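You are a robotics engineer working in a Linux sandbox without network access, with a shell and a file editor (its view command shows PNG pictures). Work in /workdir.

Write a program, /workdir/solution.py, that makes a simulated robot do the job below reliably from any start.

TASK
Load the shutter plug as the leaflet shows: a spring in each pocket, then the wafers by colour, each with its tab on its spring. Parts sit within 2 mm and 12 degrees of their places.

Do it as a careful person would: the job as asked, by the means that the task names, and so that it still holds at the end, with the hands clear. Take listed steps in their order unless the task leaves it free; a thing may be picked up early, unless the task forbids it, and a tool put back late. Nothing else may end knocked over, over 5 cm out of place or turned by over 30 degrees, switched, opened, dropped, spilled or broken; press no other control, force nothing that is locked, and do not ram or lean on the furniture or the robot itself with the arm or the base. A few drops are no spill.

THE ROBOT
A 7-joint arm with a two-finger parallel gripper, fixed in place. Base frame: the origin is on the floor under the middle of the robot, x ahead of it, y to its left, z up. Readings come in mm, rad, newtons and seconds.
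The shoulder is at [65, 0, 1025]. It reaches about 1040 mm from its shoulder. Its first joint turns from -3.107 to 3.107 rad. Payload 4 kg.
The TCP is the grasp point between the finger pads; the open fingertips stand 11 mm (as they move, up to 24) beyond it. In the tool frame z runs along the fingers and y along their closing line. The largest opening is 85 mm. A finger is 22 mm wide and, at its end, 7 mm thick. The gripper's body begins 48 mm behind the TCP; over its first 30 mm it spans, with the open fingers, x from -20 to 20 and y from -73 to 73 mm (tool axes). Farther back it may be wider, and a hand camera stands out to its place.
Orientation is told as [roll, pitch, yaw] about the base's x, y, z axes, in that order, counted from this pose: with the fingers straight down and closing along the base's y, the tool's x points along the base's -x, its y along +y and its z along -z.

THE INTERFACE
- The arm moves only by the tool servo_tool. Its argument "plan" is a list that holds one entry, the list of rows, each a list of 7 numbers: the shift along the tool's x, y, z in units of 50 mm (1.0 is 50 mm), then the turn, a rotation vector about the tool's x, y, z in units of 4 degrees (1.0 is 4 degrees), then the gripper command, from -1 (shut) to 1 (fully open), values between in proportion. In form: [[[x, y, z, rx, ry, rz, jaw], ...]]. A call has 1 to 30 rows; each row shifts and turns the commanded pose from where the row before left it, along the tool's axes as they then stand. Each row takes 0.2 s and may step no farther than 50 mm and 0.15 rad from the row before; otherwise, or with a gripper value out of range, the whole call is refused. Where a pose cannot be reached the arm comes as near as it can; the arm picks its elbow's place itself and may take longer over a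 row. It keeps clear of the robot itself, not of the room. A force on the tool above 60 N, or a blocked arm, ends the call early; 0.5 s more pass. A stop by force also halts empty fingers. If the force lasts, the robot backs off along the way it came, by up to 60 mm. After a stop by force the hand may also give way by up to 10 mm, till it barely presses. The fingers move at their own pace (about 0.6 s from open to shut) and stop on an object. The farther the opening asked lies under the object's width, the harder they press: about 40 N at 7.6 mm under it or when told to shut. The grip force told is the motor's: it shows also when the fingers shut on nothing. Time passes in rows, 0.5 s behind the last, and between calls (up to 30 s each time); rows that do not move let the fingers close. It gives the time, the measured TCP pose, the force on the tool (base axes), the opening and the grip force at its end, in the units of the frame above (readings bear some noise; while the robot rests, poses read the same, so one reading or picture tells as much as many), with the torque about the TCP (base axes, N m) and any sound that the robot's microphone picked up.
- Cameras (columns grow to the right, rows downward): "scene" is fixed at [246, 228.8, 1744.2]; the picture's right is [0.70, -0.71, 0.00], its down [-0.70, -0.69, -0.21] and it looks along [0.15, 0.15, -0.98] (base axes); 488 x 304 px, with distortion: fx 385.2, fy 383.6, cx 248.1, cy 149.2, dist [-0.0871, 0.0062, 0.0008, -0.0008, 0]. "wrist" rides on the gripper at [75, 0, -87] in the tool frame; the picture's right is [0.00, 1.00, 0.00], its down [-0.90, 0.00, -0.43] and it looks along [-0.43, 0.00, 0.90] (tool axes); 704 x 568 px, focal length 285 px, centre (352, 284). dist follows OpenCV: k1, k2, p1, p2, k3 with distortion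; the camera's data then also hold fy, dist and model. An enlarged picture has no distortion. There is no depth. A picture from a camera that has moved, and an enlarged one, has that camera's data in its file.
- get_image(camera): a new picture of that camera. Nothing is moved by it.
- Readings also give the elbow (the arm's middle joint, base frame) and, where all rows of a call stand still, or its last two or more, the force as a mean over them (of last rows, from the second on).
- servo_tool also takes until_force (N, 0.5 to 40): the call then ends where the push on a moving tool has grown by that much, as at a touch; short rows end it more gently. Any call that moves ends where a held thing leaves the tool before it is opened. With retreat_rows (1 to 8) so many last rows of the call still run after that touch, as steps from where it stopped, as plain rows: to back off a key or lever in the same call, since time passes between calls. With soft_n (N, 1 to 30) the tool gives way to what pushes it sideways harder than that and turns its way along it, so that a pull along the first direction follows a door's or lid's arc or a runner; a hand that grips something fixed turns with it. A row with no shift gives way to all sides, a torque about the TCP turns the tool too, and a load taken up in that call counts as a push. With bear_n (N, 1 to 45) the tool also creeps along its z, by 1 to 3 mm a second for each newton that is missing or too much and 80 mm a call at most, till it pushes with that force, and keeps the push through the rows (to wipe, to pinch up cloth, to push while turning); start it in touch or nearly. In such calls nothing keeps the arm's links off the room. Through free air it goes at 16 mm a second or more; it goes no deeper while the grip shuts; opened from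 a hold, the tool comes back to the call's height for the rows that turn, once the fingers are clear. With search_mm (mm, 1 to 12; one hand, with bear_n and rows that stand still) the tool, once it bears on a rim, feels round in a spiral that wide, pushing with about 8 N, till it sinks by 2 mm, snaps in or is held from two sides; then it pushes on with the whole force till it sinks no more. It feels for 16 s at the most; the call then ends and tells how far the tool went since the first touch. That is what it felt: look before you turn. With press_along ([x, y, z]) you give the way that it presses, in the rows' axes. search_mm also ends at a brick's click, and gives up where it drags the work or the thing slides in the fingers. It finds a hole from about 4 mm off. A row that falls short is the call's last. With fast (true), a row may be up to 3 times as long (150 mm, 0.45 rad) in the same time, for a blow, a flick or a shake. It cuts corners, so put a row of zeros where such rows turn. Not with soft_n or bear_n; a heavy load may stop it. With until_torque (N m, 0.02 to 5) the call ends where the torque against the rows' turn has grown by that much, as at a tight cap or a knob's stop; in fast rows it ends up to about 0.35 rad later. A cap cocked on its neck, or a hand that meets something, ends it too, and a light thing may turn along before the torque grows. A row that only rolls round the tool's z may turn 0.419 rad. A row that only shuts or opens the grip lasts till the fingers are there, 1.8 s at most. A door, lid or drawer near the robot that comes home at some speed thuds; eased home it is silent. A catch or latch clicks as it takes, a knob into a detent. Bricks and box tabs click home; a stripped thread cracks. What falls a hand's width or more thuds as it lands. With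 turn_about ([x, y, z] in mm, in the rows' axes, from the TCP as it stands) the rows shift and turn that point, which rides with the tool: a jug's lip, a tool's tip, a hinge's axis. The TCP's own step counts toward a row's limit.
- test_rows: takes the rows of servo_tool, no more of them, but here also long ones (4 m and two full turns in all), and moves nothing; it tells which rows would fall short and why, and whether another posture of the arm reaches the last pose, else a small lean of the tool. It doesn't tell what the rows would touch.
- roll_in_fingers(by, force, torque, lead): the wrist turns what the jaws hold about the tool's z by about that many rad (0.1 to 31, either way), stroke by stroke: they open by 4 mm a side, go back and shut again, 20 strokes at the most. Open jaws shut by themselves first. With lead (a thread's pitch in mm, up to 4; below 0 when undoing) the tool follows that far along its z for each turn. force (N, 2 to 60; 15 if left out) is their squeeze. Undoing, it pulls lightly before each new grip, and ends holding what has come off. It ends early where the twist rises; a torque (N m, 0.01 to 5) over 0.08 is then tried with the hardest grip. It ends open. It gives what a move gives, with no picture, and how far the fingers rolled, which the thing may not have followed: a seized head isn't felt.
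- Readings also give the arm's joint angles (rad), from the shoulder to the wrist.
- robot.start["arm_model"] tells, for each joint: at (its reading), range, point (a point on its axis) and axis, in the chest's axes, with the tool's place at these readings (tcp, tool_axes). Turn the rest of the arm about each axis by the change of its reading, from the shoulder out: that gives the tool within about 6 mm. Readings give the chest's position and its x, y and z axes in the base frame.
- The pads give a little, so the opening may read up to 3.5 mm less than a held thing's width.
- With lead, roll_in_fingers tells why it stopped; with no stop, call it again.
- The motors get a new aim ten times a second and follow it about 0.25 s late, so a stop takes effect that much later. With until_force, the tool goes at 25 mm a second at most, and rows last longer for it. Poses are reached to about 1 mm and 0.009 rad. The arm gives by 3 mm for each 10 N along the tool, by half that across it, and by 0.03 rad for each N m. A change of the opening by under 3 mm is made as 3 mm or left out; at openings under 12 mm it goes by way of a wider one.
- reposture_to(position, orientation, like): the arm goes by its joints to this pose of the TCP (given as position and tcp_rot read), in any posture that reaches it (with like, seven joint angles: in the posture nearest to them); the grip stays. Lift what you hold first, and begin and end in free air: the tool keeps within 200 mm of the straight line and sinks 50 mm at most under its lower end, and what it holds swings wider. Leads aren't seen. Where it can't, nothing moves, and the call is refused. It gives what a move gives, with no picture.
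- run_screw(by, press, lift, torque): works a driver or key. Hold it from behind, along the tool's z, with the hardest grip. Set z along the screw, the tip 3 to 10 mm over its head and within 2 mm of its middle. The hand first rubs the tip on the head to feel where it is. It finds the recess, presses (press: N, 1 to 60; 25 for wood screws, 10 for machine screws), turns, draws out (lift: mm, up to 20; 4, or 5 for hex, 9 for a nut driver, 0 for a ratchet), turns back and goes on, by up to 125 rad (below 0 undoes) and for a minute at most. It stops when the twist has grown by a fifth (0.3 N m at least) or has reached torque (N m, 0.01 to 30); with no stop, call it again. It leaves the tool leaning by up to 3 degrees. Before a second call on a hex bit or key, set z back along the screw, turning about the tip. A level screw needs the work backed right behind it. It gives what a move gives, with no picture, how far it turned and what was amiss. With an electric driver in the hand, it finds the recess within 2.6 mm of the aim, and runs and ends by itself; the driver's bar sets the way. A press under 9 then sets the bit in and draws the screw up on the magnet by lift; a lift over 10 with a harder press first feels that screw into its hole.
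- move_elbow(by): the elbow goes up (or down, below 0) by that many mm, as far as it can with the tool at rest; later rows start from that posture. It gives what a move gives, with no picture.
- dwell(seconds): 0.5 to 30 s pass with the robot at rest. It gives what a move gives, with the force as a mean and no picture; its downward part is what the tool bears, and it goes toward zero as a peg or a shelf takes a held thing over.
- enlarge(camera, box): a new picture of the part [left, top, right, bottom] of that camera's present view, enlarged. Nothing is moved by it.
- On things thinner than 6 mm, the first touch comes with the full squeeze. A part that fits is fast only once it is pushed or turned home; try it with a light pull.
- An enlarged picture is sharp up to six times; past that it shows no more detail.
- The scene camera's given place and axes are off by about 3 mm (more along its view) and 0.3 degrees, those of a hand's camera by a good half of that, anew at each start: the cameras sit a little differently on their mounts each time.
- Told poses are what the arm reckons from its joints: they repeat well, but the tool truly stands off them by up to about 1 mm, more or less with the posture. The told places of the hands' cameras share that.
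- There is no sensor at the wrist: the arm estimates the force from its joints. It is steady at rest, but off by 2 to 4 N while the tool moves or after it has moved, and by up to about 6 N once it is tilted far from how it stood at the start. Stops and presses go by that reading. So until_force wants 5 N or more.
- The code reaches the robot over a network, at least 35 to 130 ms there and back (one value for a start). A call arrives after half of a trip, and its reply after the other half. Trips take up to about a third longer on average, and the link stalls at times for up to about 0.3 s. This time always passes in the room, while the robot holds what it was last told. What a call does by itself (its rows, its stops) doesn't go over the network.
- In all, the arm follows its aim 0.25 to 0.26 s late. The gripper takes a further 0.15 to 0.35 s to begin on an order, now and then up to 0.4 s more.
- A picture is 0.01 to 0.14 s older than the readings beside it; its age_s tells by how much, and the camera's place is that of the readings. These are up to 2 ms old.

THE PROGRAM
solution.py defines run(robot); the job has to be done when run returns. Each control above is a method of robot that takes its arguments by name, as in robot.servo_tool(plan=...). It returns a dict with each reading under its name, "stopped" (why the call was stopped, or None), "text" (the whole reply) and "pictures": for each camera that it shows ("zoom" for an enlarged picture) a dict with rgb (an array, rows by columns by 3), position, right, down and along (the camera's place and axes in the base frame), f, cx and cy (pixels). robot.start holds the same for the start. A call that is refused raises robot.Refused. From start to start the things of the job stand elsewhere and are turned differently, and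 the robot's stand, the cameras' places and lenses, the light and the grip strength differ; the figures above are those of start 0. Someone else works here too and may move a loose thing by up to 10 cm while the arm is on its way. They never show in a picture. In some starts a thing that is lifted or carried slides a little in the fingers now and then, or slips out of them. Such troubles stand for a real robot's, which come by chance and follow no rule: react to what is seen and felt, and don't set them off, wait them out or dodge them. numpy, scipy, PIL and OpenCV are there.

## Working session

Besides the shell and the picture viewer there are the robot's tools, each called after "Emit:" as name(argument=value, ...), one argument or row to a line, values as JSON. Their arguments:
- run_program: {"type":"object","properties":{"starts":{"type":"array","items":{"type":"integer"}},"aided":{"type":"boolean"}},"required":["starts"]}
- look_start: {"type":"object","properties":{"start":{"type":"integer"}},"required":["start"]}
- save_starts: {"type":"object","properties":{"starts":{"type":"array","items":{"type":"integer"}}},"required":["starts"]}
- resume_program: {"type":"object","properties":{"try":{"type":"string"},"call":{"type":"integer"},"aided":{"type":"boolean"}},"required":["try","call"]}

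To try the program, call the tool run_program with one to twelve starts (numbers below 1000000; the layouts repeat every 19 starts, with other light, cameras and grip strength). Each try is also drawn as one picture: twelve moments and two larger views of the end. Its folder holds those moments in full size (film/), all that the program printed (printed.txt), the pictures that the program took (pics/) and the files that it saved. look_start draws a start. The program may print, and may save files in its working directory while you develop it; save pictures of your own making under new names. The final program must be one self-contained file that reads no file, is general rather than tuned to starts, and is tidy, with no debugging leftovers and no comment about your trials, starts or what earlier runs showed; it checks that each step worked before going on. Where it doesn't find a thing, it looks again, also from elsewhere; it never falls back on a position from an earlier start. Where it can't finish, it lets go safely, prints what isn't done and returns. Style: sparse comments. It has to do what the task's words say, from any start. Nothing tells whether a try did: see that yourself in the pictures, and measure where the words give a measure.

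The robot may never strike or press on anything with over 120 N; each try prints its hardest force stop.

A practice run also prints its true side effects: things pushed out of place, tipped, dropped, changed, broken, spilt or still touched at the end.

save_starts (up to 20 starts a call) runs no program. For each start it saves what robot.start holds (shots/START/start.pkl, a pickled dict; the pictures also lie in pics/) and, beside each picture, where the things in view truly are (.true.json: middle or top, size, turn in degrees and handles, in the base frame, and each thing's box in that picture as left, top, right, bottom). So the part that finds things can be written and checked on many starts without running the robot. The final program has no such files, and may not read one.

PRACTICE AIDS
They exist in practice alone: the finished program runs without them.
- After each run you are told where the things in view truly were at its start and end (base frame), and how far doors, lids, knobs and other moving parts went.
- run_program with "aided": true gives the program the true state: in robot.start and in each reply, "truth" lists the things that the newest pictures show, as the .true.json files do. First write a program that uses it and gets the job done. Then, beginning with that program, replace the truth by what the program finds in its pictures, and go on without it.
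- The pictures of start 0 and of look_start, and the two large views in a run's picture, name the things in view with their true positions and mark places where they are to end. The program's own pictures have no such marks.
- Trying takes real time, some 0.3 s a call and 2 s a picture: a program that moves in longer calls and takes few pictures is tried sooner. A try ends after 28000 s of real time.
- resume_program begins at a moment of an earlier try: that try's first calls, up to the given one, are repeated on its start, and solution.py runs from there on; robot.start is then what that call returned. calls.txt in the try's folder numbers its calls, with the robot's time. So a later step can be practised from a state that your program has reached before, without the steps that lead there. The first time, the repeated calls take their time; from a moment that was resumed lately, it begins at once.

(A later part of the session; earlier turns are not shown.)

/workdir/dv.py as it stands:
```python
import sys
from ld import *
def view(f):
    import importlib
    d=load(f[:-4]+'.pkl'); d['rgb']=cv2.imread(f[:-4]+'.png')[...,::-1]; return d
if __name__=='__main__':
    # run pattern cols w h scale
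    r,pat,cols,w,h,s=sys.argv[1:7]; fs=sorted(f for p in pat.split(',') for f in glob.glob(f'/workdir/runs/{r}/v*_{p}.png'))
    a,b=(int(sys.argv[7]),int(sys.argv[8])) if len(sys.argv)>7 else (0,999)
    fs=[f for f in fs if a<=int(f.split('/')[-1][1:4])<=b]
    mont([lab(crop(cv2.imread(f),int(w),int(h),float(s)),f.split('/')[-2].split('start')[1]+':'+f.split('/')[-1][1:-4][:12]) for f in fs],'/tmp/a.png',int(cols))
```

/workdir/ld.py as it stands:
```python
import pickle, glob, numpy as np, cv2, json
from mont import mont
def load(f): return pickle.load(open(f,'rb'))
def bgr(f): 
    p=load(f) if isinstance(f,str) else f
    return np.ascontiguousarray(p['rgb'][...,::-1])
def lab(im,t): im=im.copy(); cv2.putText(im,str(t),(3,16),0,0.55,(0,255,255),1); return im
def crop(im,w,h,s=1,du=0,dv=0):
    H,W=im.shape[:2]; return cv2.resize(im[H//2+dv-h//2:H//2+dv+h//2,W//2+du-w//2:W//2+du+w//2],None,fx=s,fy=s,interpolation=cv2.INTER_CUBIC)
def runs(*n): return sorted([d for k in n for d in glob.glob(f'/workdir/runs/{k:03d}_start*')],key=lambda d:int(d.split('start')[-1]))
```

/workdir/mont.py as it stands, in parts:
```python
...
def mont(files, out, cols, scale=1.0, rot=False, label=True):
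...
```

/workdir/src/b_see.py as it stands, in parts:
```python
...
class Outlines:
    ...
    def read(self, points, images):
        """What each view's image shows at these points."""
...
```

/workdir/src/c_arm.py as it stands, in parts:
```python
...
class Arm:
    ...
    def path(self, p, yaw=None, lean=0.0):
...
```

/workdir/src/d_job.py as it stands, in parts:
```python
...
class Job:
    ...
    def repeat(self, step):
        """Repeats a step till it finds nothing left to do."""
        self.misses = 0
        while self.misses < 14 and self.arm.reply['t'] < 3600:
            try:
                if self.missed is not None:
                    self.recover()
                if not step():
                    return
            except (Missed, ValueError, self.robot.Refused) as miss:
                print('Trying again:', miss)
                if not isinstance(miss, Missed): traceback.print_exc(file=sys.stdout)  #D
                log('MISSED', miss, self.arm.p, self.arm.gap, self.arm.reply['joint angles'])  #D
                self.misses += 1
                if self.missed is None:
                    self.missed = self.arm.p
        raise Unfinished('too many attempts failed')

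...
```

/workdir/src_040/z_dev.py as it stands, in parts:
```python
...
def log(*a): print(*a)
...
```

View /tmp/a.png

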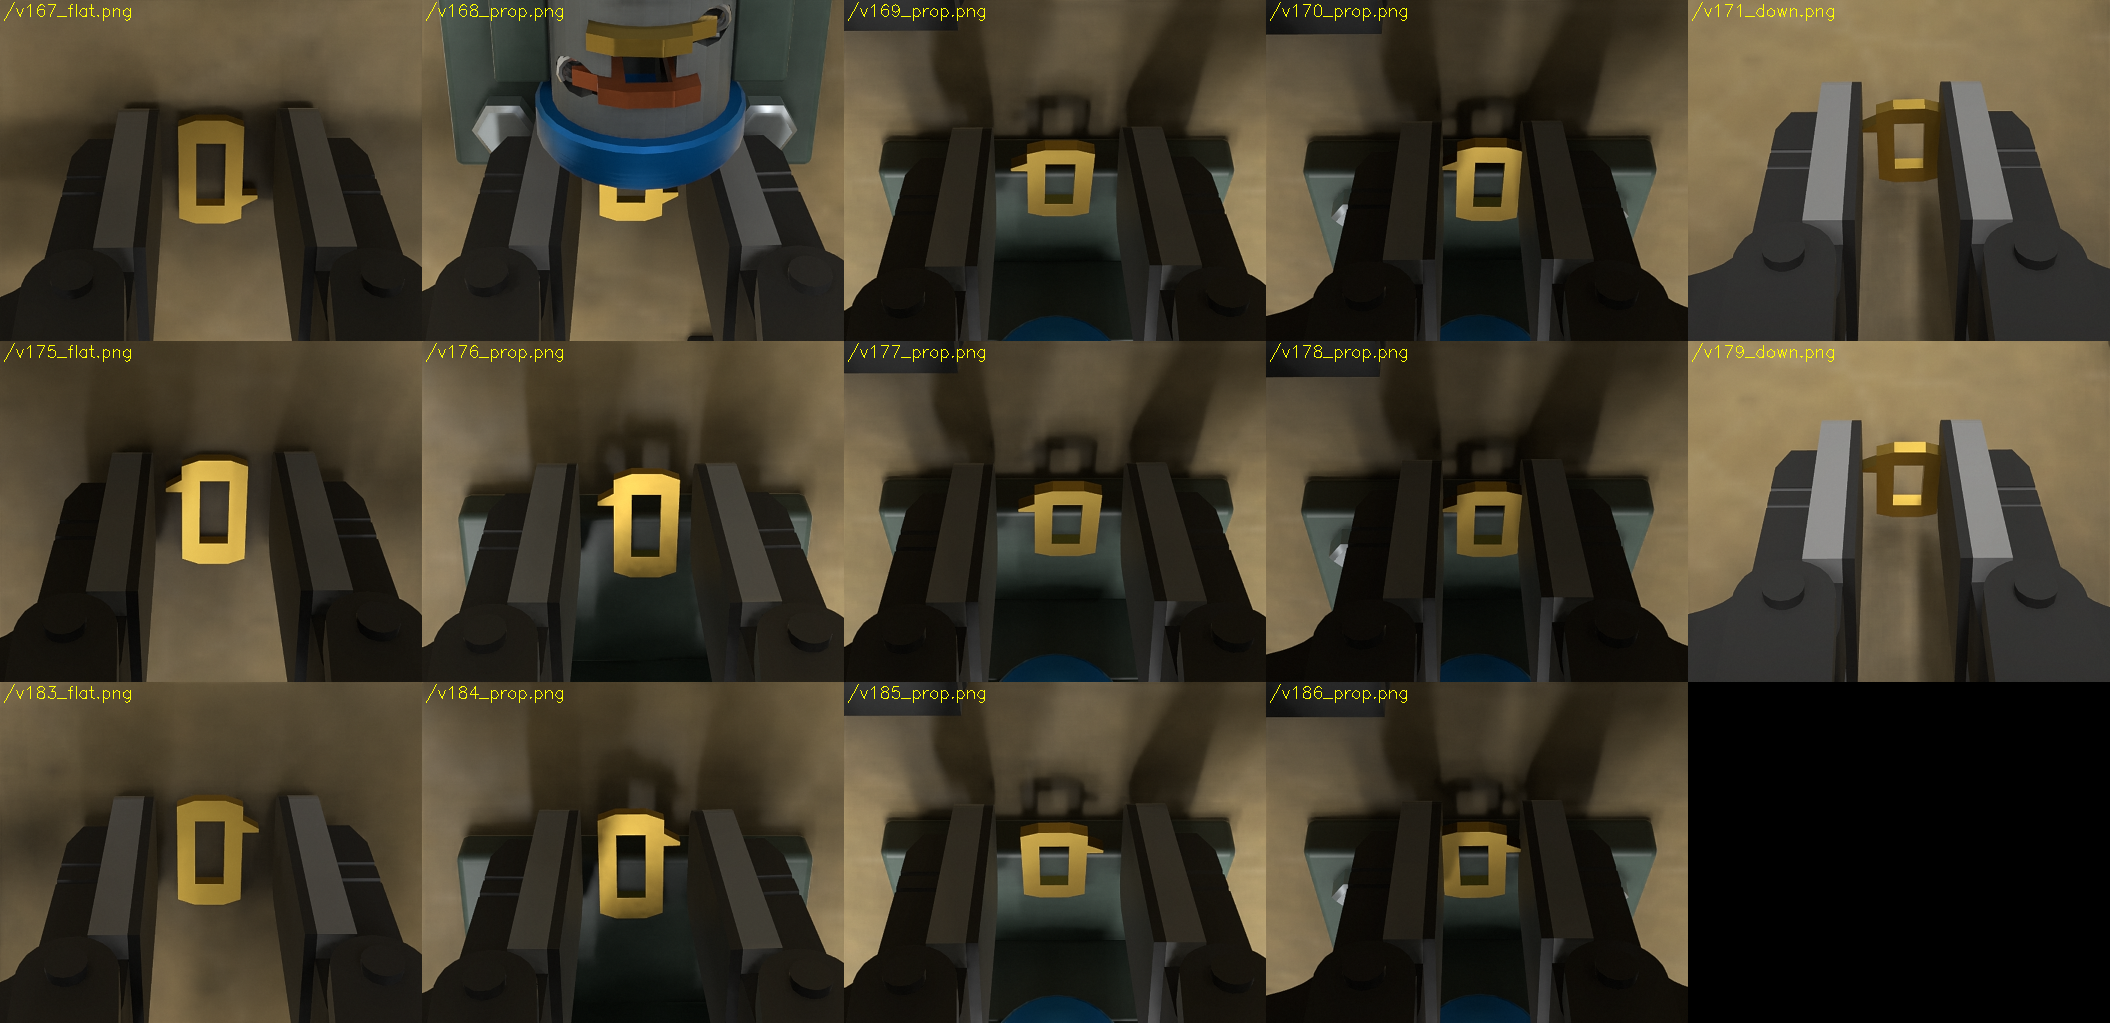

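```bash
cd /workdir && sed -n '/def set_down/,/def lay_out/p' src/d_job.py; python3 - <<'E'
import glob,re,numpy as np
np.set_printoptions(suppress=True,precision=2,linewidth=200,legacy='1.25')
def nums(l): return [float(x) for x in re.findall(r'-?\d+\.?\d*(?:e-?\d+)?',l)]
for f in sorted(glob.glob('runs/0[3-4]*/log.txt')):
    L=open(f).read().split('\n'); out=[]
    for i,l in enumerate(L):
        if l.startswith('regrip'):
            r=nums(l); sd=None
            for k,m in enumerate(L[i:i+40]):
                if m.startswith('MISSED'): out.append('miss'); break
                if m.startswith('set down'): sd=nums(m); t=nums(L[i+k-1])
                if m.startswith('pose'):
                    n=nums(m); out.append(('UP' if n[4]>.95 else 'fell',r[0],r[2],sd and sd[2],sd and t[0],round(n[0]),round(n[1]))); break
    if out: print(f[5:18],out)
E
```

```text
    def set_down(self, place, held, yaw, lean=0.0, over=True):
        """Sets what is held on the bench, with the tool's point held at that place, and lets go."""
        arm, R = self.arm, down(yaw, lean)
        if over:
            self.move(place + 35 * UP, held, yaw, lean * (lean < 40))
        arm.go(place + 25 * UP - R @ held, yaw, lean)
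        arm.go(place + 6 * UP - R @ held)
        tag('down'); arm.look(arm.at(held), 160)  #D
        arm.touch(np.round(-2.2 * R[2]), 30)
        log('set down', arm.at(held) - place)  #D
        if lean > 40:
            arm.shift(2, 0, -1)
            arm.grip(arm.gap - 1.5)
            arm.grip(arm.gap + 1.6)
        arm.grip(arm.gap + 10)
        arm.shift(0, 0, -25, 5)

    def lay_out(self, view, middle, yaw, floor, size, place, heading):
035_start11/l [('fell', -0.44, -0.16, -0.05, 2.7, -68, -126), ('fell', -1.29, -0.71, -0.88, 2.0, -67, -126), ('fell', -1.05, -0.67, -1.2, 1.4, -91, -127), ('UP', -1.0, -0.58, -0.11, 2.1, -80, -121), ('UP', -1.0, -0.68, -0.66, 2.4, 1, -126), ('UP', -2.47, -1.25, -1.49, 2.0, -79, -125)]
035_start14/l [('UP', -0.82, 0.01, -1.1, 2.1, -59, -171), ('fell', -0.93, -0.02, 1.01, 1.9, -48, -107), ('fell', -1.64, -0.32, 1.22, 2.4, -72, -106), ('fell', -2.49, -0.82, -0.5, 2.4, -47, -171), ('UP', -2.09, -0.69, 1.07, 2.3, -59, -172), ('UP', -1.83, -0.69, 1.37, 2.2, -59, -167)]
035_start5/lo [('fell', -1.8, -0.63, 0.2, 3.2, -43, -106), ('UP', -0.55, -0.19, 0.68, 1.7, -59, -106), ('UP', -2.15, -0.83, 0.06, 2.6, 1, -152), ('fell', -0.51, 0.2, -0.67, 2.4, 13, -166), ('fell', -1.57, -0.6, -0.13, 2.9, 12, -172), ('fell', -1.47, -0.71, 0.18, 2.4, 12, -167), ('UP', -0.95, -0.41, -0.52, 2.5, 0, -171)]
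035_start9/lo [('UP', -0.14, -0.14, -0.28, 2.9, -119, -169), ('fell', -0.92, -0.34, -0.84, 2.5, -27, -165), ('UP', -0.66, -0.17, 0.41, 1.3, -40, -165), ('fell', -0.71, -0.26, 0.01, 2.8, -107, -124), ('fell', -2.15, -0.85, -0.62, 2.4, 111, -179), ('UP', -0.12, -0.06, 0.95, 1.6, 99, -185)]
036_start104/ ['miss', ('UP', -2.36, -1.04, 0.62, 1.8, -39, -146)]
036_start110/ [('fell', -0.43, 0.13, 0.43, 3.1, -92, -101), 'miss', 'miss', ('UP', -1.37, -0.55, -0.34, 3.0, 100, -147)]
037_start11/l [('UP', -1.87, -0.43, -0.77, 2.7, 0, -145), 'miss', ('fell', -1.66, -0.6, -0.6, 2.4, 13, -142), ('fell', -0.48, 0.01, -0.22, 2.7, 13, -141), ('fell', -1.02, -0.33, -0.35, 2.0, -34, -86), ('UP', -1.26, -0.49, -0.52, 2.5, -22, -85), ('UP', -0.02, 0.13, 0.06, 1.2, 1, -146)]
037_start14/l [('UP', -0.7, 0.1, -0.57, 2.3, -139, -116), ('fell', -1.45, -0.34, 0.7, 1.7, -108, -112), ('UP', -1.16, -0.44, 0.66, 1.7, -119, -112), ('fell', -1.33, -0.1, 0.87, 1.6, -132, -112), ('fell', -2.25, -0.7, 0.67, 1.6, -47, -175), ('fell', -2.34, -0.53, 0.15, 2.9, -48, -176), ('fell', -1.22, -0.28, 0.4, 1.5, -47, -176)]
037_start5/lo [('fell', -0.31, 0.13, -0.69, 2.1, -43, -113), ('UP', -0.97, -0.28, 0.62, 1.7, -59, -112), ('fell', -0.76, -0.25, -1.03, 2.7, -68, -116), ('fell', -0.94, -0.3, -0.4, 2.8, -67, -116), ('UP', -1.93, -0.5, -0.49, 2.5, -80, -116), ('fell', -1.51, -0.17, -0.49, 2.9, -68, -116), ('UP', -2.05, -0.49, -1.27, 1.5, -78, -115)]
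038_start14/l [('fell', -0.43, -0.01, None, None, -151, -115), ('fell', -0.29, -0.19, None, None, -152, -112), ('fell', -1.11, -0.28, None, None, -129, -116), ('fell', -0.92, -0.59, None, None, -152, -117), ('fell', -1.8, -0.57, None, None, -152, -113), ('fell', -2.22, -0.89, None, None, -71, -113), ('fell', -1.23, -0.19, None, None, -49, -115)]
038_start5/lo [('fell', -1.79, -0.47, None, None, -68, -113), ('fell', -0.66, -0.17, None, None, -72, -115), ('fell', -1.46, -0.55, None, None, -48, -113), ('fell', -1.77, -0.49, None, None, -73, -112)]
039_start108/ [('UP', -1.23, -0.78, 0.46, 1.4, 59, -93), ('fell', -1.19, -0.63, 0.53, 1.4, -11, -107), ('UP', -2.36, -1.18, -1.02, 1.6, -58, -102)]
039_start109/ [('UP', -1.4, -0.12, 0.24, 1.3, -60, -104), ('UP', -0.61, 0.25, -0.09, 3.1, -118, -100), ('UP', -1.12, 0.11, 0.47, 1.3, -100, -150), ('UP', -0.72, 0.4, 1.05, 1.9, -60, -101), ('UP', -0.62, 0.41, 0.85, 1.6, -60, -105)]
039_start112/ [('UP', -0.29, -0.68, 0.41, 2.7, -1, -108)]
039_start113/ [('fell', -1.06, -0.41, -1.38, 1.6, -13, -104), ('UP', -1.9, -0.94, -0.55, 2.6, 0, -101), ('UP', -0.95, -0.46, -0.09, 2.6, -1, -104)]
039_start114/ [('UP', -1.01, -0.55, -0.59, 2.6, 0, -144), ('fell', -1.39, -0.94, -0.66, 2.3, -13, -91), ('UP', -2.15, -1.19, -1.37, 2.0, 0, -91), ('UP', -1.31, -0.84, 0.05, 2.7, 1, -100)]
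040_start116/ [('UP', -0.78, -0.16, 0.69, 3.1, 1, -102)]
042_start130/ [('UP', -0.08, -0.18, -0.06, 2.5, 99, -94)]
045_start125/ [('UP', -1.04, -1.07, 1.05, 1.4, 1, -106), ('fell', -0.97, -0.8, -0.23, 2.6, 12, -106), ('UP', -1.02, -0.79, -0.04, 2.7, -41, -136), ('fell', -1.22, -1.12, -0.62, 2.2, -12, -82), ('fell', -1.37, -1.26, -0.99, 2.2, 12, -82), ('fell', -1.68, -1.27, -1.14, 2.2, 11, -86), ('fell', -1.35, -1.05, -0.66, 2.5, 12, -82), ('fell', -1.51, -1.12, 0.24, 1.3, -13, -86), ('UP', -1.1, -0.7, -0.17, 2.7, 1, -85)]
```

```bash
cd /workdir && sed -i "s/self.arm.reply\['t'\] < 3600/self.arm.reply['t'] < 6000/" src/d_job.py && ./build.sh && cp -r src src_046
```

```text
1753 solution.py
```

Emit:
run_program(
  starts=[132,133,134,135,136,137,138,139,140,141,142,143],
)

```text
start 132: the program ran to its end; ended at 1158 s after 729 calls; force stops 0; side effects: none; picture: runs/046_start132/film.png
truly, at the start (base frame, mm): wafer spring middle [284.0, 681.0, 746.0], turned 17.0 degrees; copper wafer middle [569.0, 274.0, 763.0], turned -28.0 degrees; wafer spring middle [223.0, 639.0, 746.0], turned 162.0 degrees; brass wafer middle [470.0, 327.0, 763.0], turned -28.0 degrees; steel wafer middle [519.0, 301.0, 763.0], turned -28.0 degrees; steel wafer middle [495.0, 314.0, 763.0], turned -28.0 degrees; copper wafer middle [544.0, 287.0, 763.0], turned -28.0 degrees; brass wafer middle [445.0, 340.0, 763.0], turned -28.0 degrees; shutter plug middle [460.0, 495.0, 776.0], turned -45.0 degrees; spring holder middle [318.0, 594.0, 750.0], turned -45.0 degrees; wafer holder middle [506.0, 306.0, 749.0], turned -28.0 degrees
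truly, at the end (base frame, mm): wafer spring middle [465.0, 478.0, 778.0], turned 15.0 degrees; copper wafer middle [467.0, 489.0, 778.0], turned -45.0 degrees; wafer spring middle [447.0, 496.0, 778.0], turned -151.0 degrees; brass wafer middle [452.0, 501.0, 778.0], turned 135.0 degrees; wafer spring middle [472.0, 494.0, 778.0], turned 136.0 degrees; steel wafer middle [461.0, 492.0, 778.0], turned 136.0 degrees; wafer spring middle [454.0, 512.0, 778.0], turned -151.0 degrees; steel wafer middle [458.0, 498.0, 778.0], turned -45.0 degrees; wafer spring middle [463.0, 503.0, 778.0], turned 124.0 degrees; copper wafer middle [449.0, 507.0, 778.0], turned -45.0 degrees; wafer spring middle [456.0, 487.0, 778.0], turned -31.0 degrees; brass wafer middle [470.0, 482.0, 778.0], turned 135.0 degrees; shutter plug middle [460.0, 495.0, 776.0], turned -45.0 degrees; leaflet middle [706.0, 607.0, 873.0], turned -58.0 degrees; spring holder middle [318.0, 594.0, 750.0], turned -45.0 degrees; wafer holder middle [506.0, 306.0, 749.0], turned -28.0 degrees

start 133: the program ran to its end; ended at 926 s after 572 calls; force stops 0; side effects: none; picture: runs/046_start133/film.png
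truly, at the start (base frame, mm): wafer holder middle [608.0, 243.0, 749.0], turned -56.0 degrees
truly, at the end (base frame, mm): wafer spring middle [456.0, 416.0, 778.0], turned -92.0 degrees; copper wafer middle [467.0, 418.0, 778.0], turned -45.0 degrees; wafer spring middle [447.0, 426.0, 778.0], turned 161.0 degrees; brass wafer middle [470.0, 412.0, 778.0], turned 135.0 degrees; wafer spring middle [472.0, 423.0, 778.0], turned -153.0 degrees; steel wafer middle [461.0, 421.0, 778.0], turned 135.0 degrees; wafer spring middle [463.0, 432.0, 778.0], turned 88.0 degrees; steel wafer middle [458.0, 428.0, 778.0], turned -45.0 degrees; wafer spring middle [453.0, 441.0, 778.0], turned -72.0 degrees; copper wafer middle [449.0, 437.0, 778.0], turned -45.0 degrees; wafer spring middle [465.0, 407.0, 778.0], turned 29.0 degrees; brass wafer middle [451.0, 430.0, 778.0], turned 135.0 degrees; shutter plug middle [459.0, 424.0, 776.0], turned -45.0 degrees; leaflet middle [679.0, 510.0, 873.0], turned -48.0 degrees; spring holder middle [318.0, 523.0, 750.0], turned -45.0 degrees; wafer holder middle [606.0, 244.0, 749.0], turned -56.0 degrees

start 134: the program ran to its end; ended at 665 s after 428 calls; force stops 0; side effects: none; picture: runs/046_start134/film.png
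truly, at the start (base frame, mm): copper wafer middle [538.0, 178.0, 763.0], turned -65.0 degrees; brass wafer middle [490.0, 280.0, 763.0], turned -65.0 degrees; steel wafer middle [514.0, 229.0, 763.0], turned -65.0 degrees; steel wafer middle [502.0, 254.0, 763.0], turned -65.0 degrees; copper wafer middle [526.0, 204.0, 763.0], turned -65.0 degrees; wafer spring middle [379.0, 397.0, 746.0], turned -85.0 degrees; brass wafer middle [478.0, 305.0, 763.0], turned -65.0 degrees; wafer holder middle [507.0, 241.0, 749.0], turned -65.0 degrees; shutter plug middle [460.0, 424.0, 776.0], turned -45.0 degrees
truly, at the end (base frame, mm): wafer spring middle [463.0, 432.0, 778.0], turned -111.0 degrees; copper wafer middle [467.0, 418.0, 778.0], turned -45.0 degrees; wafer spring middle [472.0, 423.0, 778.0], turned 135.0 degrees; brass wafer middle [470.0, 412.0, 779.0], turned 135.0 degrees; wafer spring middle [465.0, 407.0, 778.0], turned -60.0 degrees; steel wafer middle [461.0, 421.0, 778.0], turned 135.0 degrees; wafer spring middle [453.0, 441.0, 778.0], turned -163.0 degrees; steel wafer middle [458.0, 428.0, 778.0], turned -45.0 degrees; wafer spring middle [447.0, 426.0, 778.0], turned 176.0 degrees; copper wafer middle [449.0, 437.0, 778.0], turned -45.0 degrees; wafer spring middle [456.0, 416.0, 778.0], turned -85.0 degrees; brass wafer middle [452.0, 430.0, 778.0], turned 135.0 degrees; shutter plug middle [460.0, 424.0, 776.0], turned -45.0 degrees; leaflet middle [656.0, 551.0, 873.0], turned -28.0 degrees; wafer holder middle [506.0, 240.0, 749.0], turned -65.0 degrees; spring holder middle [318.0, 523.0, 750.0], turned -45.0 degrees

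start 135: the program ran to its end; ended at 880 s after 570 calls; force stops 0; side effects: none; picture: runs/046_start135/film.png
truly, at the start (base frame, mm): brass wafer middle [642.0, 374.0, 763.0], turned -68.0 degrees; wafer spring middle [332.0, 518.0, 746.0], turned -1.0 degrees; wafer spring middle [423.0, 559.0, 746.0], turned -174.0 degrees; wafer spring middle [346.0, 486.0, 746.0], turned 57.0 degrees; brass wafer middle [631.0, 400.0, 763.0], turned -68.0 degrees; wafer holder middle [656.0, 334.0, 749.0], turned -68.0 degrees; shutter plug middle [495.0, 460.0, 776.0], turned -45.0 degrees
truly, at the end (base frame, mm): wafer spring middle [498.0, 468.0, 778.0], turned 133.0 degrees; copper wafer middle [503.0, 454.0, 779.0], turned -45.0 degrees; wafer spring middle [507.0, 459.0, 778.0], turned 178.0 degrees; brass wafer middle [505.0, 448.0, 778.0], turned 136.0 degrees; wafer spring middle [492.0, 452.0, 778.0], turned 2.0 degrees; steel wafer middle [496.0, 457.0, 778.0], turned 135.0 degrees; wafer spring middle [501.0, 443.0, 778.0], turned -89.0 degrees; steel wafer middle [493.0, 463.0, 778.0], turned -45.0 degrees; wafer spring middle [489.0, 477.0, 778.0], turned -179.0 degrees; copper wafer middle [484.0, 472.0, 778.0], turned -45.0 degrees; wafer spring middle [482.0, 461.0, 778.0], turned 55.0 degrees; brass wafer middle [487.0, 466.0, 778.0], turned 136.0 degrees; shutter plug middle [495.0, 459.0, 776.0], turned -45.0 degrees; spring holder middle [354.0, 559.0, 750.0], turned -45.0 degrees; wafer holder middle [656.0, 334.0, 749.0], turned -68.0 degrees; leaflet middle [759.0, 594.0, 873.0], turned -24.0 degrees

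start 136: the program ran to its end; ended at 680 s after 423 calls; force stops 0; side effects: none; picture: runs/046_start136/film.png
truly, at the start (base frame, mm): wafer spring middle [356.0, 561.0, 746.0], turned -63.0 degrees; copper wafer middle [599.0, 186.0, 763.0], turned -27.0 degrees; brass wafer middle [499.0, 237.0, 763.0], turned -27.0 degrees; steel wafer middle [549.0, 212.0, 763.0], turned -27.0 degrees; steel wafer middle [524.0, 224.0, 763.0], turned -27.0 degrees; copper wafer middle [574.0, 199.0, 763.0], turned -27.0 degrees; brass wafer middle [474.0, 249.0, 763.0], turned -27.0 degrees; wafer holder middle [536.0, 217.0, 749.0], turned -27.0 degrees; shutter plug middle [530.0, 354.0, 776.0], turned -45.0 degrees; spring holder middle [389.0, 453.0, 750.0], turned -45.0 degrees
truly, at the end (base frame, mm): wafer spring middle [518.0, 355.0, 778.0], turned -42.0 degrees; copper wafer middle [538.0, 348.0, 778.0], turned -45.0 degrees; wafer spring middle [524.0, 371.0, 778.0], turned -91.0 degrees; brass wafer middle [541.0, 341.0, 778.0], turned 134.0 degrees; wafer spring middle [542.0, 352.0, 778.0], turned 93.0 degrees; steel wafer middle [532.0, 350.0, 778.0], turned 135.0 degrees; wafer spring middle [536.0, 337.0, 778.0], turned 143.0 degrees; steel wafer middle [529.0, 357.0, 778.0], turned -45.0 degrees; wafer spring middle [527.0, 346.0, 778.0], turned -47.0 degrees; copper wafer middle [520.0, 366.0, 778.0], turned -45.0 degrees; wafer spring middle [533.0, 362.0, 778.0], turned -44.0 degrees; brass wafer middle [522.0, 360.0, 778.0], turned 136.0 degrees; shutter plug middle [530.0, 353.0, 776.0], turned -45.0 degrees; wafer holder middle [535.0, 216.0, 749.0], turned -27.0 degrees; leaflet middle [634.0, 573.0, 873.0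], turned -52.0 degrees; spring holder middle [389.0, 453.0, 750.0], turned -45.0 degrees

start 137: the program ran to its end; ended at 23 s after 19 calls; force stops 0; side effects: none; picture: runs/046_start137/film.png
truly, at the start (base frame, mm): wafer spring middle [254.0, 471.0, 746.0], turned 26.0 degrees; copper wafer middle [494.0, 148.0, 763.0], turned -44.0 degrees; wafer spring middle [305.0, 504.0, 746.0], turned -91.0 degrees; steel wafer middle [453.0, 187.0, 763.0], turned -44.0 degrees; wafer spring middle [250.0, 409.0, 746.0], turned 146.0 degrees; steel wafer middle [433.0, 206.0, 763.0], turned -44.0 degrees; wafer spring middle [286.0, 396.0, 746.0], turned 99.0 degrees; copper wafer middle [474.0, 167.0, 763.0], turned -44.0 degrees; wafer holder middle [442.0, 195.0, 749.0], turned -44.0 degrees; shutter plug middle [460.0, 354.0, 776.0], turned -45.0 degrees; leaflet middle [559.0, 499.0, 873.0], turned -59.0 degrees; spring holder middle [305.0, 450.0, 750.0], turned -47.0 degrees
truly, at the end (base frame, mm): copper wafer middle [494.0, 148.0, 763.0], turned -44.0 degrees; steel wafer middle [453.0, 187.0, 763.0], turned -44.0 degrees; steel wafer middle [433.0, 206.0, 763.0], turned -44.0 degrees; copper wafer middle [474.0, 167.0, 763.0], turned -44.0 degrees

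start 138: the program ran to its end; ended at 896 s after 564 calls; force stops 0; side effects: none; picture: runs/046_start138/film.png
truly, at the start (base frame, mm): brass wafer middle [593.0, 322.0, 763.0], turned -23.0 degrees; steel wafer middle [645.0, 300.0, 763.0], turned -23.0 degrees; steel wafer middle [619.0, 311.0, 763.0], turned -23.0 degrees; copper wafer middle [671.0, 289.0, 763.0], turned -23.0 degrees; brass wafer middle [568.0, 333.0, 763.0], turned -23.0 degrees; spring holder middle [424.0, 559.0, 750.0], turned -45.0 degrees
truly, at the end (base frame, mm): wafer spring middle [568.0, 468.0, 778.0], turned 3.0 degrees; copper wafer middle [573.0, 454.0, 778.0], turned -45.0 degrees; wafer spring middle [562.0, 452.0, 778.0], turned -180.0 degrees; brass wafer middle [575.0, 448.0, 778.0], turned 134.0 degrees; wafer spring middle [571.0, 443.0, 778.0], turned 152.0 degrees; steel wafer middle [567.0, 457.0, 778.0], turned 135.0 degrees; wafer spring middle [553.0, 461.0, 778.0], turned -120.0 degrees; steel wafer middle [564.0, 463.0, 778.0], turned -45.0 degrees; wafer spring middle [559.0, 477.0, 778.0], turned 31.0 degrees; copper wafer middle [555.0, 472.0, 778.0], turned -45.0 degrees; wafer spring middle [578.0, 459.0, 778.0], turned 178.0 degrees; brass wafer middle [557.0, 466.0, 778.0], turned 135.0 degrees; shutter plug middle [565.0, 460.0, 776.0], turned -45.0 degrees; wafer holder middle [631.0, 305.0, 749.0], turned -23.0 degrees; spring holder middle [424.0, 559.0, 750.0], turned -45.0 degrees; leaflet middle [748.0, 660.0, 873.0], turned -43.0 degrees

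start 139: the program ran to its end; ended at 690 s after 429 calls; force stops 0; side effects: none; picture: runs/046_start139/film.png
truly, at the start (base frame, mm): spring holder middle [460.0, 453.0, 750.0], turned -45.0 degrees; shutter plug middle [601.0, 354.0, 776.0], turned -45.0 degrees
truly, at the end (base frame, mm): wafer spring middle [607.0, 336.0, 778.0], turned -2.0 degrees; copper wafer middle [609.0, 347.0, 779.0], turned -46.0 degrees; wafer spring middle [598.0, 345.0, 778.0], turned 158.0 degrees; brass wafer middle [612.0, 341.0, 778.0], turned 135.0 degrees; wafer spring middle [589.0, 355.0, 778.0], turned -66.0 degrees; steel wafer middle [602.0, 350.0, 778.0], turned 135.0 degrees; wafer spring middle [613.0, 352.0, 778.0], turned -33.0 degrees; steel wafer middle [600.0, 357.0, 778.0], turned -45.0 degrees; wafer spring middle [595.0, 371.0, 778.0], turned 16.0 degrees; copper wafer middle [591.0, 366.0, 778.0], turned -45.0 degrees; wafer spring middle [605.0, 361.0, 778.0], turned 51.0 degrees; brass wafer middle [593.0, 359.0, 778.0], turned 135.0 degrees; shutter plug middle [601.0, 353.0, 776.0], turned -45.0 degrees; wafer holder middle [542.0, 194.0, 749.0], turned -61.0 degrees; spring holder middle [460.0, 453.0, 750.0], turned -45.0 degrees; leaflet middle [763.0, 583.0, 873.0], turned -38.0 degrees

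start 140: the program ran to its end; ended at 707 s after 430 calls; force stops 0; side effects: none; picture: runs/046_start140/film.png
truly, at the start (base frame, mm): copper wafer middle [476.0, 252.0, 763.0], turned -48.0 degrees; brass wafer middle [401.0, 335.0, 763.0], turned -48.0 degrees; wafer holder middle [428.0, 303.0, 749.0], turned -48.0 degrees; spring holder middle [354.0, 559.0, 750.0], turned -45.0 degrees
truly, at the end (base frame, mm): wafer spring middle [507.0, 459.0, 778.0], turned 121.0 degrees; copper wafer middle [502.0, 454.0, 778.0], turned -45.0 degrees; wafer spring middle [498.0, 468.0, 778.0], turned 120.0 degrees; brass wafer middle [505.0, 448.0, 779.0], turned 135.0 degrees; wafer spring middle [482.0, 461.0, 778.0], turned 172.0 degrees; steel wafer middle [496.0, 457.0, 778.0], turned 135.0 degrees; wafer spring middle [491.0, 452.0, 778.0], turned -26.0 degrees; steel wafer middle [493.0, 463.0, 778.0], turned -45.0 degrees; wafer spring middle [489.0, 477.0, 778.0], turned 128.0 degrees; copper wafer middle [484.0, 472.0, 778.0], turned -45.0 degrees; wafer spring middle [501.0, 443.0, 778.0], turned 29.0 degrees; brass wafer middle [487.0, 466.0, 778.0], turned 135.0 degrees; shutter plug middle [495.0, 460.0, 776.0], turned -45.0 degrees; leaflet middle [669.0, 514.0, 873.0], turned -38.0 degrees; wafer holder middle [429.0, 302.0, 749.0], turned -48.0 degrees; spring holder middle [354.0, 559.0, 750.0], turned -45.0 degrees

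start 141: the program ran to its end; ended at 962 s after 640 calls; force stops 0; side effects: none; picture: runs/046_start141/film.png
truly, at the start (base frame, mm): copper wafer middle [621.0, 317.0, 763.0], turned -13.0 degrees; brass wafer middle [512.0, 342.0, 763.0], turned -13.0 degrees; steel wafer middle [567.0, 329.0, 763.0], turned -13.0 degrees; steel wafer middle [539.0, 336.0, 763.0], turned -13.0 degrees; copper wafer middle [594.0, 323.0, 763.0], turned -13.0 degrees; brass wafer middle [485.0, 348.0, 763.0], turned -13.0 degrees; spring holder middle [388.0, 405.0, 750.0], turned -34.0 degrees; shutter plug middle [530.0, 495.0, 776.0], turned -45.0 degrees; wafer holder middle [553.0, 331.0, 749.0], turned -13.0 degrees
truly, at the end (base frame, mm): wafer spring middle [523.0, 513.0, 778.0], turned 121.0 degrees; copper wafer middle [537.0, 490.0, 778.0], turned -45.0 degrees; wafer spring middle [535.0, 479.0, 778.0], turned -34.0 degrees; brass wafer middle [540.0, 484.0, 778.0], turned 136.0 degrees; wafer spring middle [532.0, 504.0, 778.0], turned -64.0 degrees; steel wafer middle [530.0, 493.0, 778.0], turned 136.0 degrees; wafer spring middle [541.0, 495.0, 778.0], turned 78.0 degrees; steel wafer middle [528.0, 499.0, 779.0], turned -44.0 degrees; wafer spring middle [517.0, 497.0, 778.0], turned 164.0 degrees; copper wafer middle [518.0, 509.0, 778.0], turned -45.0 degrees; wafer spring middle [526.0, 488.0, 778.0], turned 29.0 degrees; brass wafer middle [521.0, 502.0, 779.0], turned 136.0 degrees; shutter plug middle [529.0, 496.0, 776.0], turned -45.0 degrees; wafer holder middle [551.0, 331.0, 749.0], turned -13.0 degrees; spring holder middle [388.0, 404.0, 750.0], turned -33.0 degrees; leaflet middle [622.0, 702.0, 873.0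], turned -55.0 degrees

start 142: the program ran to its end; ended at 683 s after 423 calls; force stops 0; side effects: none; picture: runs/046_start142/film.png
truly, at the start (base frame, mm): copper wafer middle [546.0, 269.0, 763.0], turned -39.0 degrees; brass wafer middle [458.0, 339.0, 763.0], turned -39.0 degrees; wafer spring middle [293.0, 503.0, 746.0], turned -50.0 degrees; steel wafer middle [502.0, 304.0, 763.0], turned -39.0 degrees; copper wafer middle [524.0, 286.0, 763.0], turned -39.0 degrees; wafer spring middle [426.0, 527.0, 746.0], turned -25.0 degrees; brass wafer middle [437.0, 356.0, 763.0], turned -39.0 degrees; wafer holder middle [490.0, 312.0, 749.0], turned -39.0 degrees; shutter plug middle [495.0, 460.0, 776.0], turned -45.0 degrees
truly, at the end (base frame, mm): wafer spring middle [507.0, 458.0, 778.0], turned 116.0 degrees; copper wafer middle [503.0, 453.0, 779.0], turned -45.0 degrees; wafer spring middle [483.0, 460.0, 778.0], turned -61.0 degrees; brass wafer middle [506.0, 447.0, 778.0], turned 135.0 degrees; wafer spring middle [501.0, 442.0, 778.0], turned -38.0 degrees; steel wafer middle [496.0, 456.0, 778.0], turned 135.0 degrees; wafer spring middle [492.0, 451.0, 778.0], turned -120.0 degrees; steel wafer middle [494.0, 463.0, 778.0], turned -44.0 degrees; wafer spring middle [498.0, 467.0, 778.0], turned -86.0 degrees; copper wafer middle [485.0, 472.0, 778.0], turned -45.0 degrees; wafer spring middle [489.0, 476.0, 778.0], turned -27.0 degrees; brass wafer middle [487.0, 465.0, 778.0], turned 136.0 degrees; shutter plug middle [495.0, 459.0, 776.0], turned -45.0 degrees; wafer holder middle [489.0, 312.0, 749.0], turned -38.0 degrees; leaflet middle [571.0, 711.0, 873.0], turned -45.0 degrees; spring holder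 middle [354.0, 559.0, 750.0], turned -45.0 degrees

start 143: the program ran to its end; ended at 685 s after 431 calls; force stops 0; side effects: none; picture: runs/046_start143/film.png
truly, at the start (base frame, mm): wafer spring middle [256.0, 492.0, 746.0], turned 28.0 degrees; wafer spring middle [272.0, 453.0, 746.0], turned 58.0 degrees; wafer holder middle [644.0, 245.0, 749.0], turned -42.0 degrees; shutter plug middle [495.0, 389.0, 776.0], turned -45.0 degrees
truly, at the end (base frame, mm): wafer spring middle [481.0, 391.0, 778.0], turned 27.0 degrees; copper wafer middle [502.0, 384.0, 779.0], turned -47.0 degrees; wafer spring middle [497.0, 398.0, 778.0], turned -28.0 degrees; brass wafer middle [505.0, 377.0, 779.0], turned 135.0 degrees; wafer spring middle [506.0, 388.0, 778.0], turned 47.0 degrees; steel wafer middle [495.0, 386.0, 778.0], turned 135.0 degrees; wafer spring middle [500.0, 373.0, 778.0], turned 169.0 degrees; steel wafer middle [493.0, 393.0, 778.0], turned -45.0 degrees; wafer spring middle [491.0, 382.0, 778.0], turned 35.0 degrees; copper wafer middle [484.0, 402.0, 778.0], turned -45.0 degrees; wafer spring middle [488.0, 407.0, 778.0], turned 57.0 degrees; brass wafer middle [486.0, 396.0, 778.0], turned 135.0 degrees; shutter plug middle [494.0, 389.0, 776.0], turned -45.0 degrees; leaflet middle [597.0, 523.0, 873.0], turned -48.0 degrees; spring holder middle [354.0, 488.0, 750.0], turned -45.0 degrees; wafer holder middle [644.0, 245.0, 749.0], turned -42.0 degrees
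```

```bash
cd /workdir && for d in runs/046_*; do echo "$d: $(grep -c MISSED $d/log.txt) $(grep 'Done\|Not done' $d/log.txt)"; grep "Trying\|astray" $d/log.txt | cut -c1-170; done; cat runs/046_start137/log.txt; ls runs/046_start137/pics; python3 - <<'E'
import sys; sys.path.insert(0,'/workdir')
from off import *
fs=sorted(glob.glob('runs/046_start137/pics/*.png'))
mont([lab(cv2.resize(cv2.imread(f),(528,426)),f[-14:]) for f in fs][:12],'/tmp/a.png',4)
E
```

```text
runs/046_start132: 0 Done: six springs and six wafers are in.
runs/046_start133: 2 Done: six springs and six wafers are in.
Trying again: stopped in row 3: the held thing left the tool; the commanded pose is now the measured one
Trying again: stopped in row 5: the held thing left the tool; the commanded pose is now the measured one
runs/046_start134: 0 Done: six springs and six wafers are in.
runs/046_start135: 2 Done: six springs and six wafers are in.
Trying again: stopped in row 1: the held thing left the tool; the commanded pose is now the measured one
Trying again: stopped in row 4: the held thing left the tool; the commanded pose is now the measured one
runs/046_start136: 0 Done: six springs and six wafers are in.
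runs/046_start137: 0 Not done (the plug was not found). Counted from the blue end, springs [1, 2, 3, 4, 5, 6] and wafers [1, 2, 3, 4, 5, 6] are not in.
runs/046_start138: 0 Done: six springs and six wafers are in.
runs/046_start139: 0 Done: six springs and six wafers are in.
runs/046_start140: 0 Done: six springs and six wafers are in.
runs/046_start141: 2 Done: six springs and six wafers are in.
Trying again: stopped in row 5: the held thing left the tool; the commanded pose is now the measured one
Trying again: stopped in row 5: the held thing left the tool; the commanded pose is now the measured one
runs/046_start142: 0 Done: six springs and six wafers are in.
runs/046_start143: 0 Done: six springs and six wafers are in.
mount [ 75.33   1.99 -87.52] 0.8
mount [ 75.82   2.01 -88.07] 0.888235294117647
mount [ 72.86   1.92 -84.67] 0.8588235294117647
mount [ 75.2    1.99 -87.36] 0.8058823529411765
mount [ 75.85   2.01 -88.11] 0.9117647058823529
      [v001_find_plug t=16.1]
      [v002_find_plug t=18.7]
Not done (the plug was not found). Counted from the blue end, springs [1, 2, 3, 4, 5, 6] and wafers [1, 2, 3, 4, 5, 6] are not in.
      [v003_missed t=20.8]
real time 18.012547731399536
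000_scene.json
000_scene.png
000_wrist.json
000_wrist.png
001_wrist.json
001_wrist.png
002_scene.json
002_scene.png
005_zoom.json
005_zoom.png
007_zoom.json
007_zoom.png
009_zoom.json
009_zoom.png
011_zoom.json
011_zoom.png
014_zoom.json
014_zoom.png
016_wrist.json
016_wrist.png
019_wrist.json
019_wrist.png
021_zoom.json
021_zoom.png
```

View /tmp/a.png

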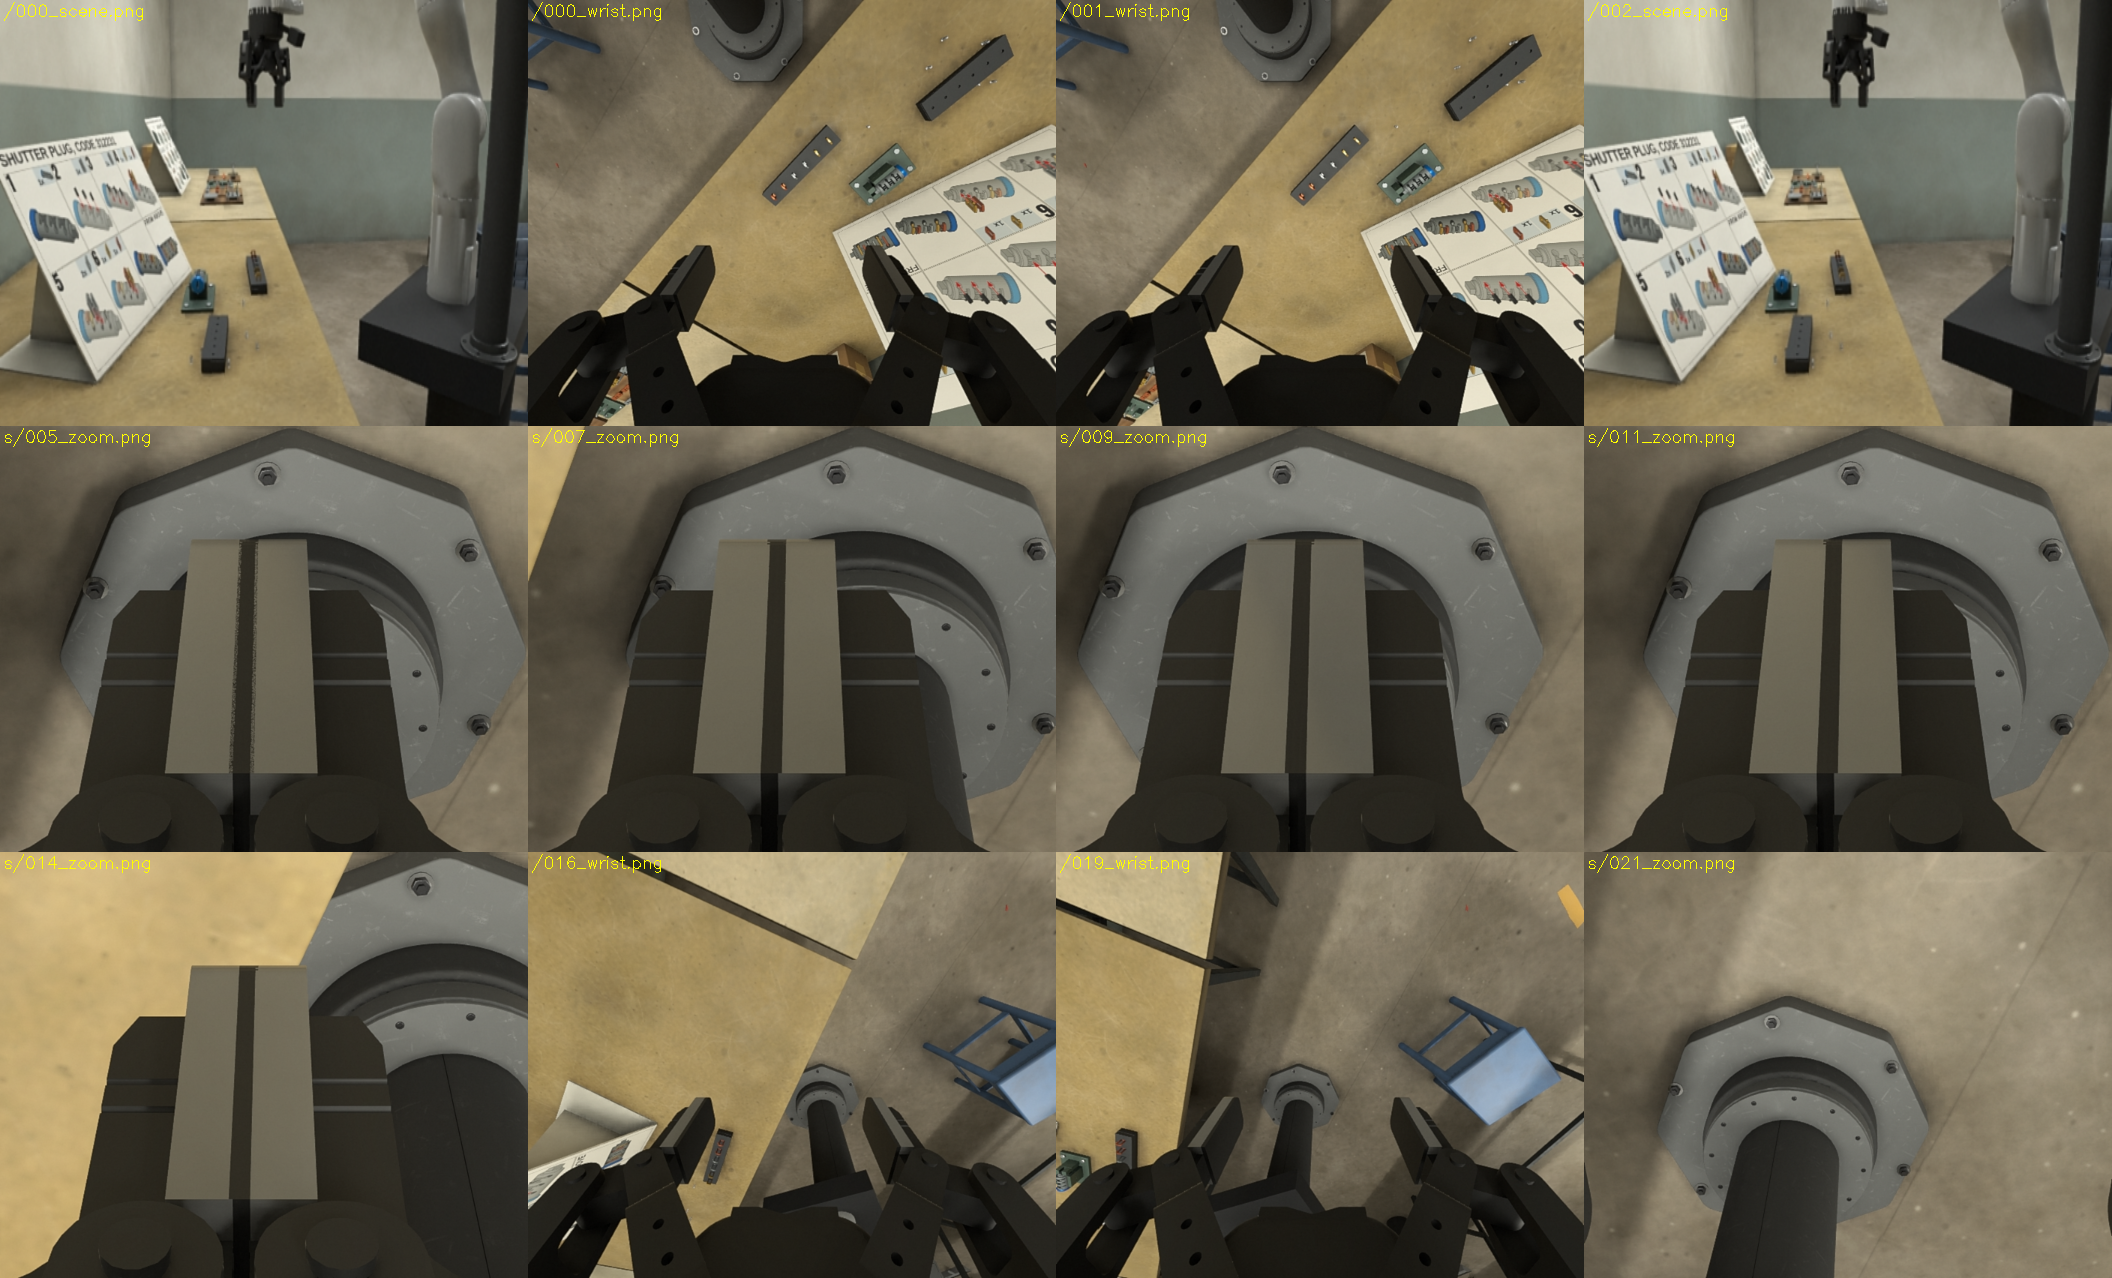

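```bash
cd /workdir && ls shots | tr '\n' ' '; cat runs/046_start137/pics/000_scene.json; echo; cat runs/046_start137/pics/000_wrist.json
```

```text
0 1 10 11 12 13 14 15 16 17 18 2 3 4 5 6 7 8 9 {"position": [-168.4, 881.2, 1048.2], "right": [-0.7659, -0.643, 0.0], "down": [-0.122, 0.1453, -0.9818], "along": [0.6313, -0.752, -0.1897], "f": 380.2, "cx": 248.1, "cy": 149.2, "fy": 378.5, "dist": [-0.0871, 0.0062, 0.0008, -0.0008, 0], "model": "radial", "age_s": 0.013}
{"position": [347.7, 180.8, 1145.4], "right": [0.0013, 1.0, 0.0008], "down": [0.9019, -0.0014, 0.4319], "along": [0.4319, 0.0002, -0.9019], "f": 284.6, "cx": 352.0, "cy": 284.0, "age_s": 0.043}
```

Emit:
save_starts(
  starts=[300,301,302,303,304,305,306,307,308,309,310,311,312,313,314,315,316,317,318,319],
)

```text
shots/300: start.pkl, pics/000_scene.true.json, pics/000_wrist.true.json
shots/301: start.pkl, pics/000_scene.true.json, pics/000_wrist.true.json
shots/302: start.pkl, pics/000_scene.true.json, pics/000_wrist.true.json
shots/303: start.pkl, pics/000_scene.true.json, pics/000_wrist.true.json
shots/304: start.pkl, pics/000_scene.true.json, pics/000_wrist.true.json
shots/305: start.pkl, pics/000_scene.true.json, pics/000_wrist.true.json
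shots/306: start.pkl, pics/000_scene.true.json, pics/000_wrist.true.json
shots/307: start.pkl, pics/000_scene.true.json, pics/000_wrist.true.json
shots/308: start.pkl, pics/000_scene.true.json, pics/000_wrist.true.json
shots/309: start.pkl, pics/000_scene.true.json, pics/000_wrist.true.json
shots/310: start.pkl, pics/000_scene.true.json, pics/000_wrist.true.json
shots/311: start.pkl, pics/000_scene.true.json, pics/000_wrist.true.json
shots/312: start.pkl, pics/000_scene.true.json, pics/000_wrist.true.json
shots/313: start.pkl, pics/000_scene.true.json, pics/000_wrist.true.json
shots/314: start.pkl, pics/000_scene.true.json, pics/000_wrist.true.json
shots/315: start.pkl, pics/000_scene.true.json, pics/000_wrist.true.json
shots/316: start.pkl, pics/000_scene.true.json, pics/000_wrist.true.json
shots/317: start.pkl, pics/000_scene.true.json, pics/000_wrist.true.json
shots/318: start.pkl, pics/000_scene.true.json, pics/000_wrist.true.json
shots/319: start.pkl, pics/000_scene.true.json, pics/000_wrist.true.json
```

Emit:
save_starts(
  starts=[320,321,322,323,324,325,326,327,328,329,330,331,332,333,334,335,336,337,338,339],
)

```text
shots/320: start.pkl, pics/000_scene.true.json, pics/000_wrist.true.json
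shots/321: start.pkl, pics/000_scene.true.json, pics/000_wrist.true.json
shots/322: start.pkl, pics/000_scene.true.json, pics/000_wrist.true.json
shots/323: start.pkl, pics/000_scene.true.json, pics/000_wrist.true.json
shots/324: start.pkl, pics/000_scene.true.json, pics/000_wrist.true.json
shots/325: start.pkl, pics/000_scene.true.json, pics/000_wrist.true.json
shots/326: start.pkl, pics/000_scene.true.json, pics/000_wrist.true.json
shots/327: start.pkl, pics/000_scene.true.json, pics/000_wrist.true.json
shots/328: start.pkl, pics/000_scene.true.json, pics/000_wrist.true.json
shots/329: start.pkl, pics/000_scene.true.json, pics/000_wrist.true.json
shots/330: start.pkl, pics/000_scene.true.json, pics/000_wrist.true.json
shots/331: start.pkl, pics/000_scene.true.json, pics/000_wrist.true.json
shots/332: start.pkl, pics/000_scene.true.json, pics/000_wrist.true.json
shots/333: start.pkl, pics/000_scene.true.json, pics/000_wrist.true.json
shots/334: start.pkl, pics/000_scene.true.json, pics/000_wrist.true.json
shots/335: start.pkl, pics/000_scene.true.json, pics/000_wrist.true.json
shots/336: start.pkl, pics/000_scene.true.json, pics/000_wrist.true.json
shots/337: start.pkl, pics/000_scene.true.json, pics/000_wrist.true.json
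shots/338: start.pkl, pics/000_scene.true.json, pics/000_wrist.true.json
shots/339: start.pkl, pics/000_scene.true.json, pics/000_wrist.true.json
```

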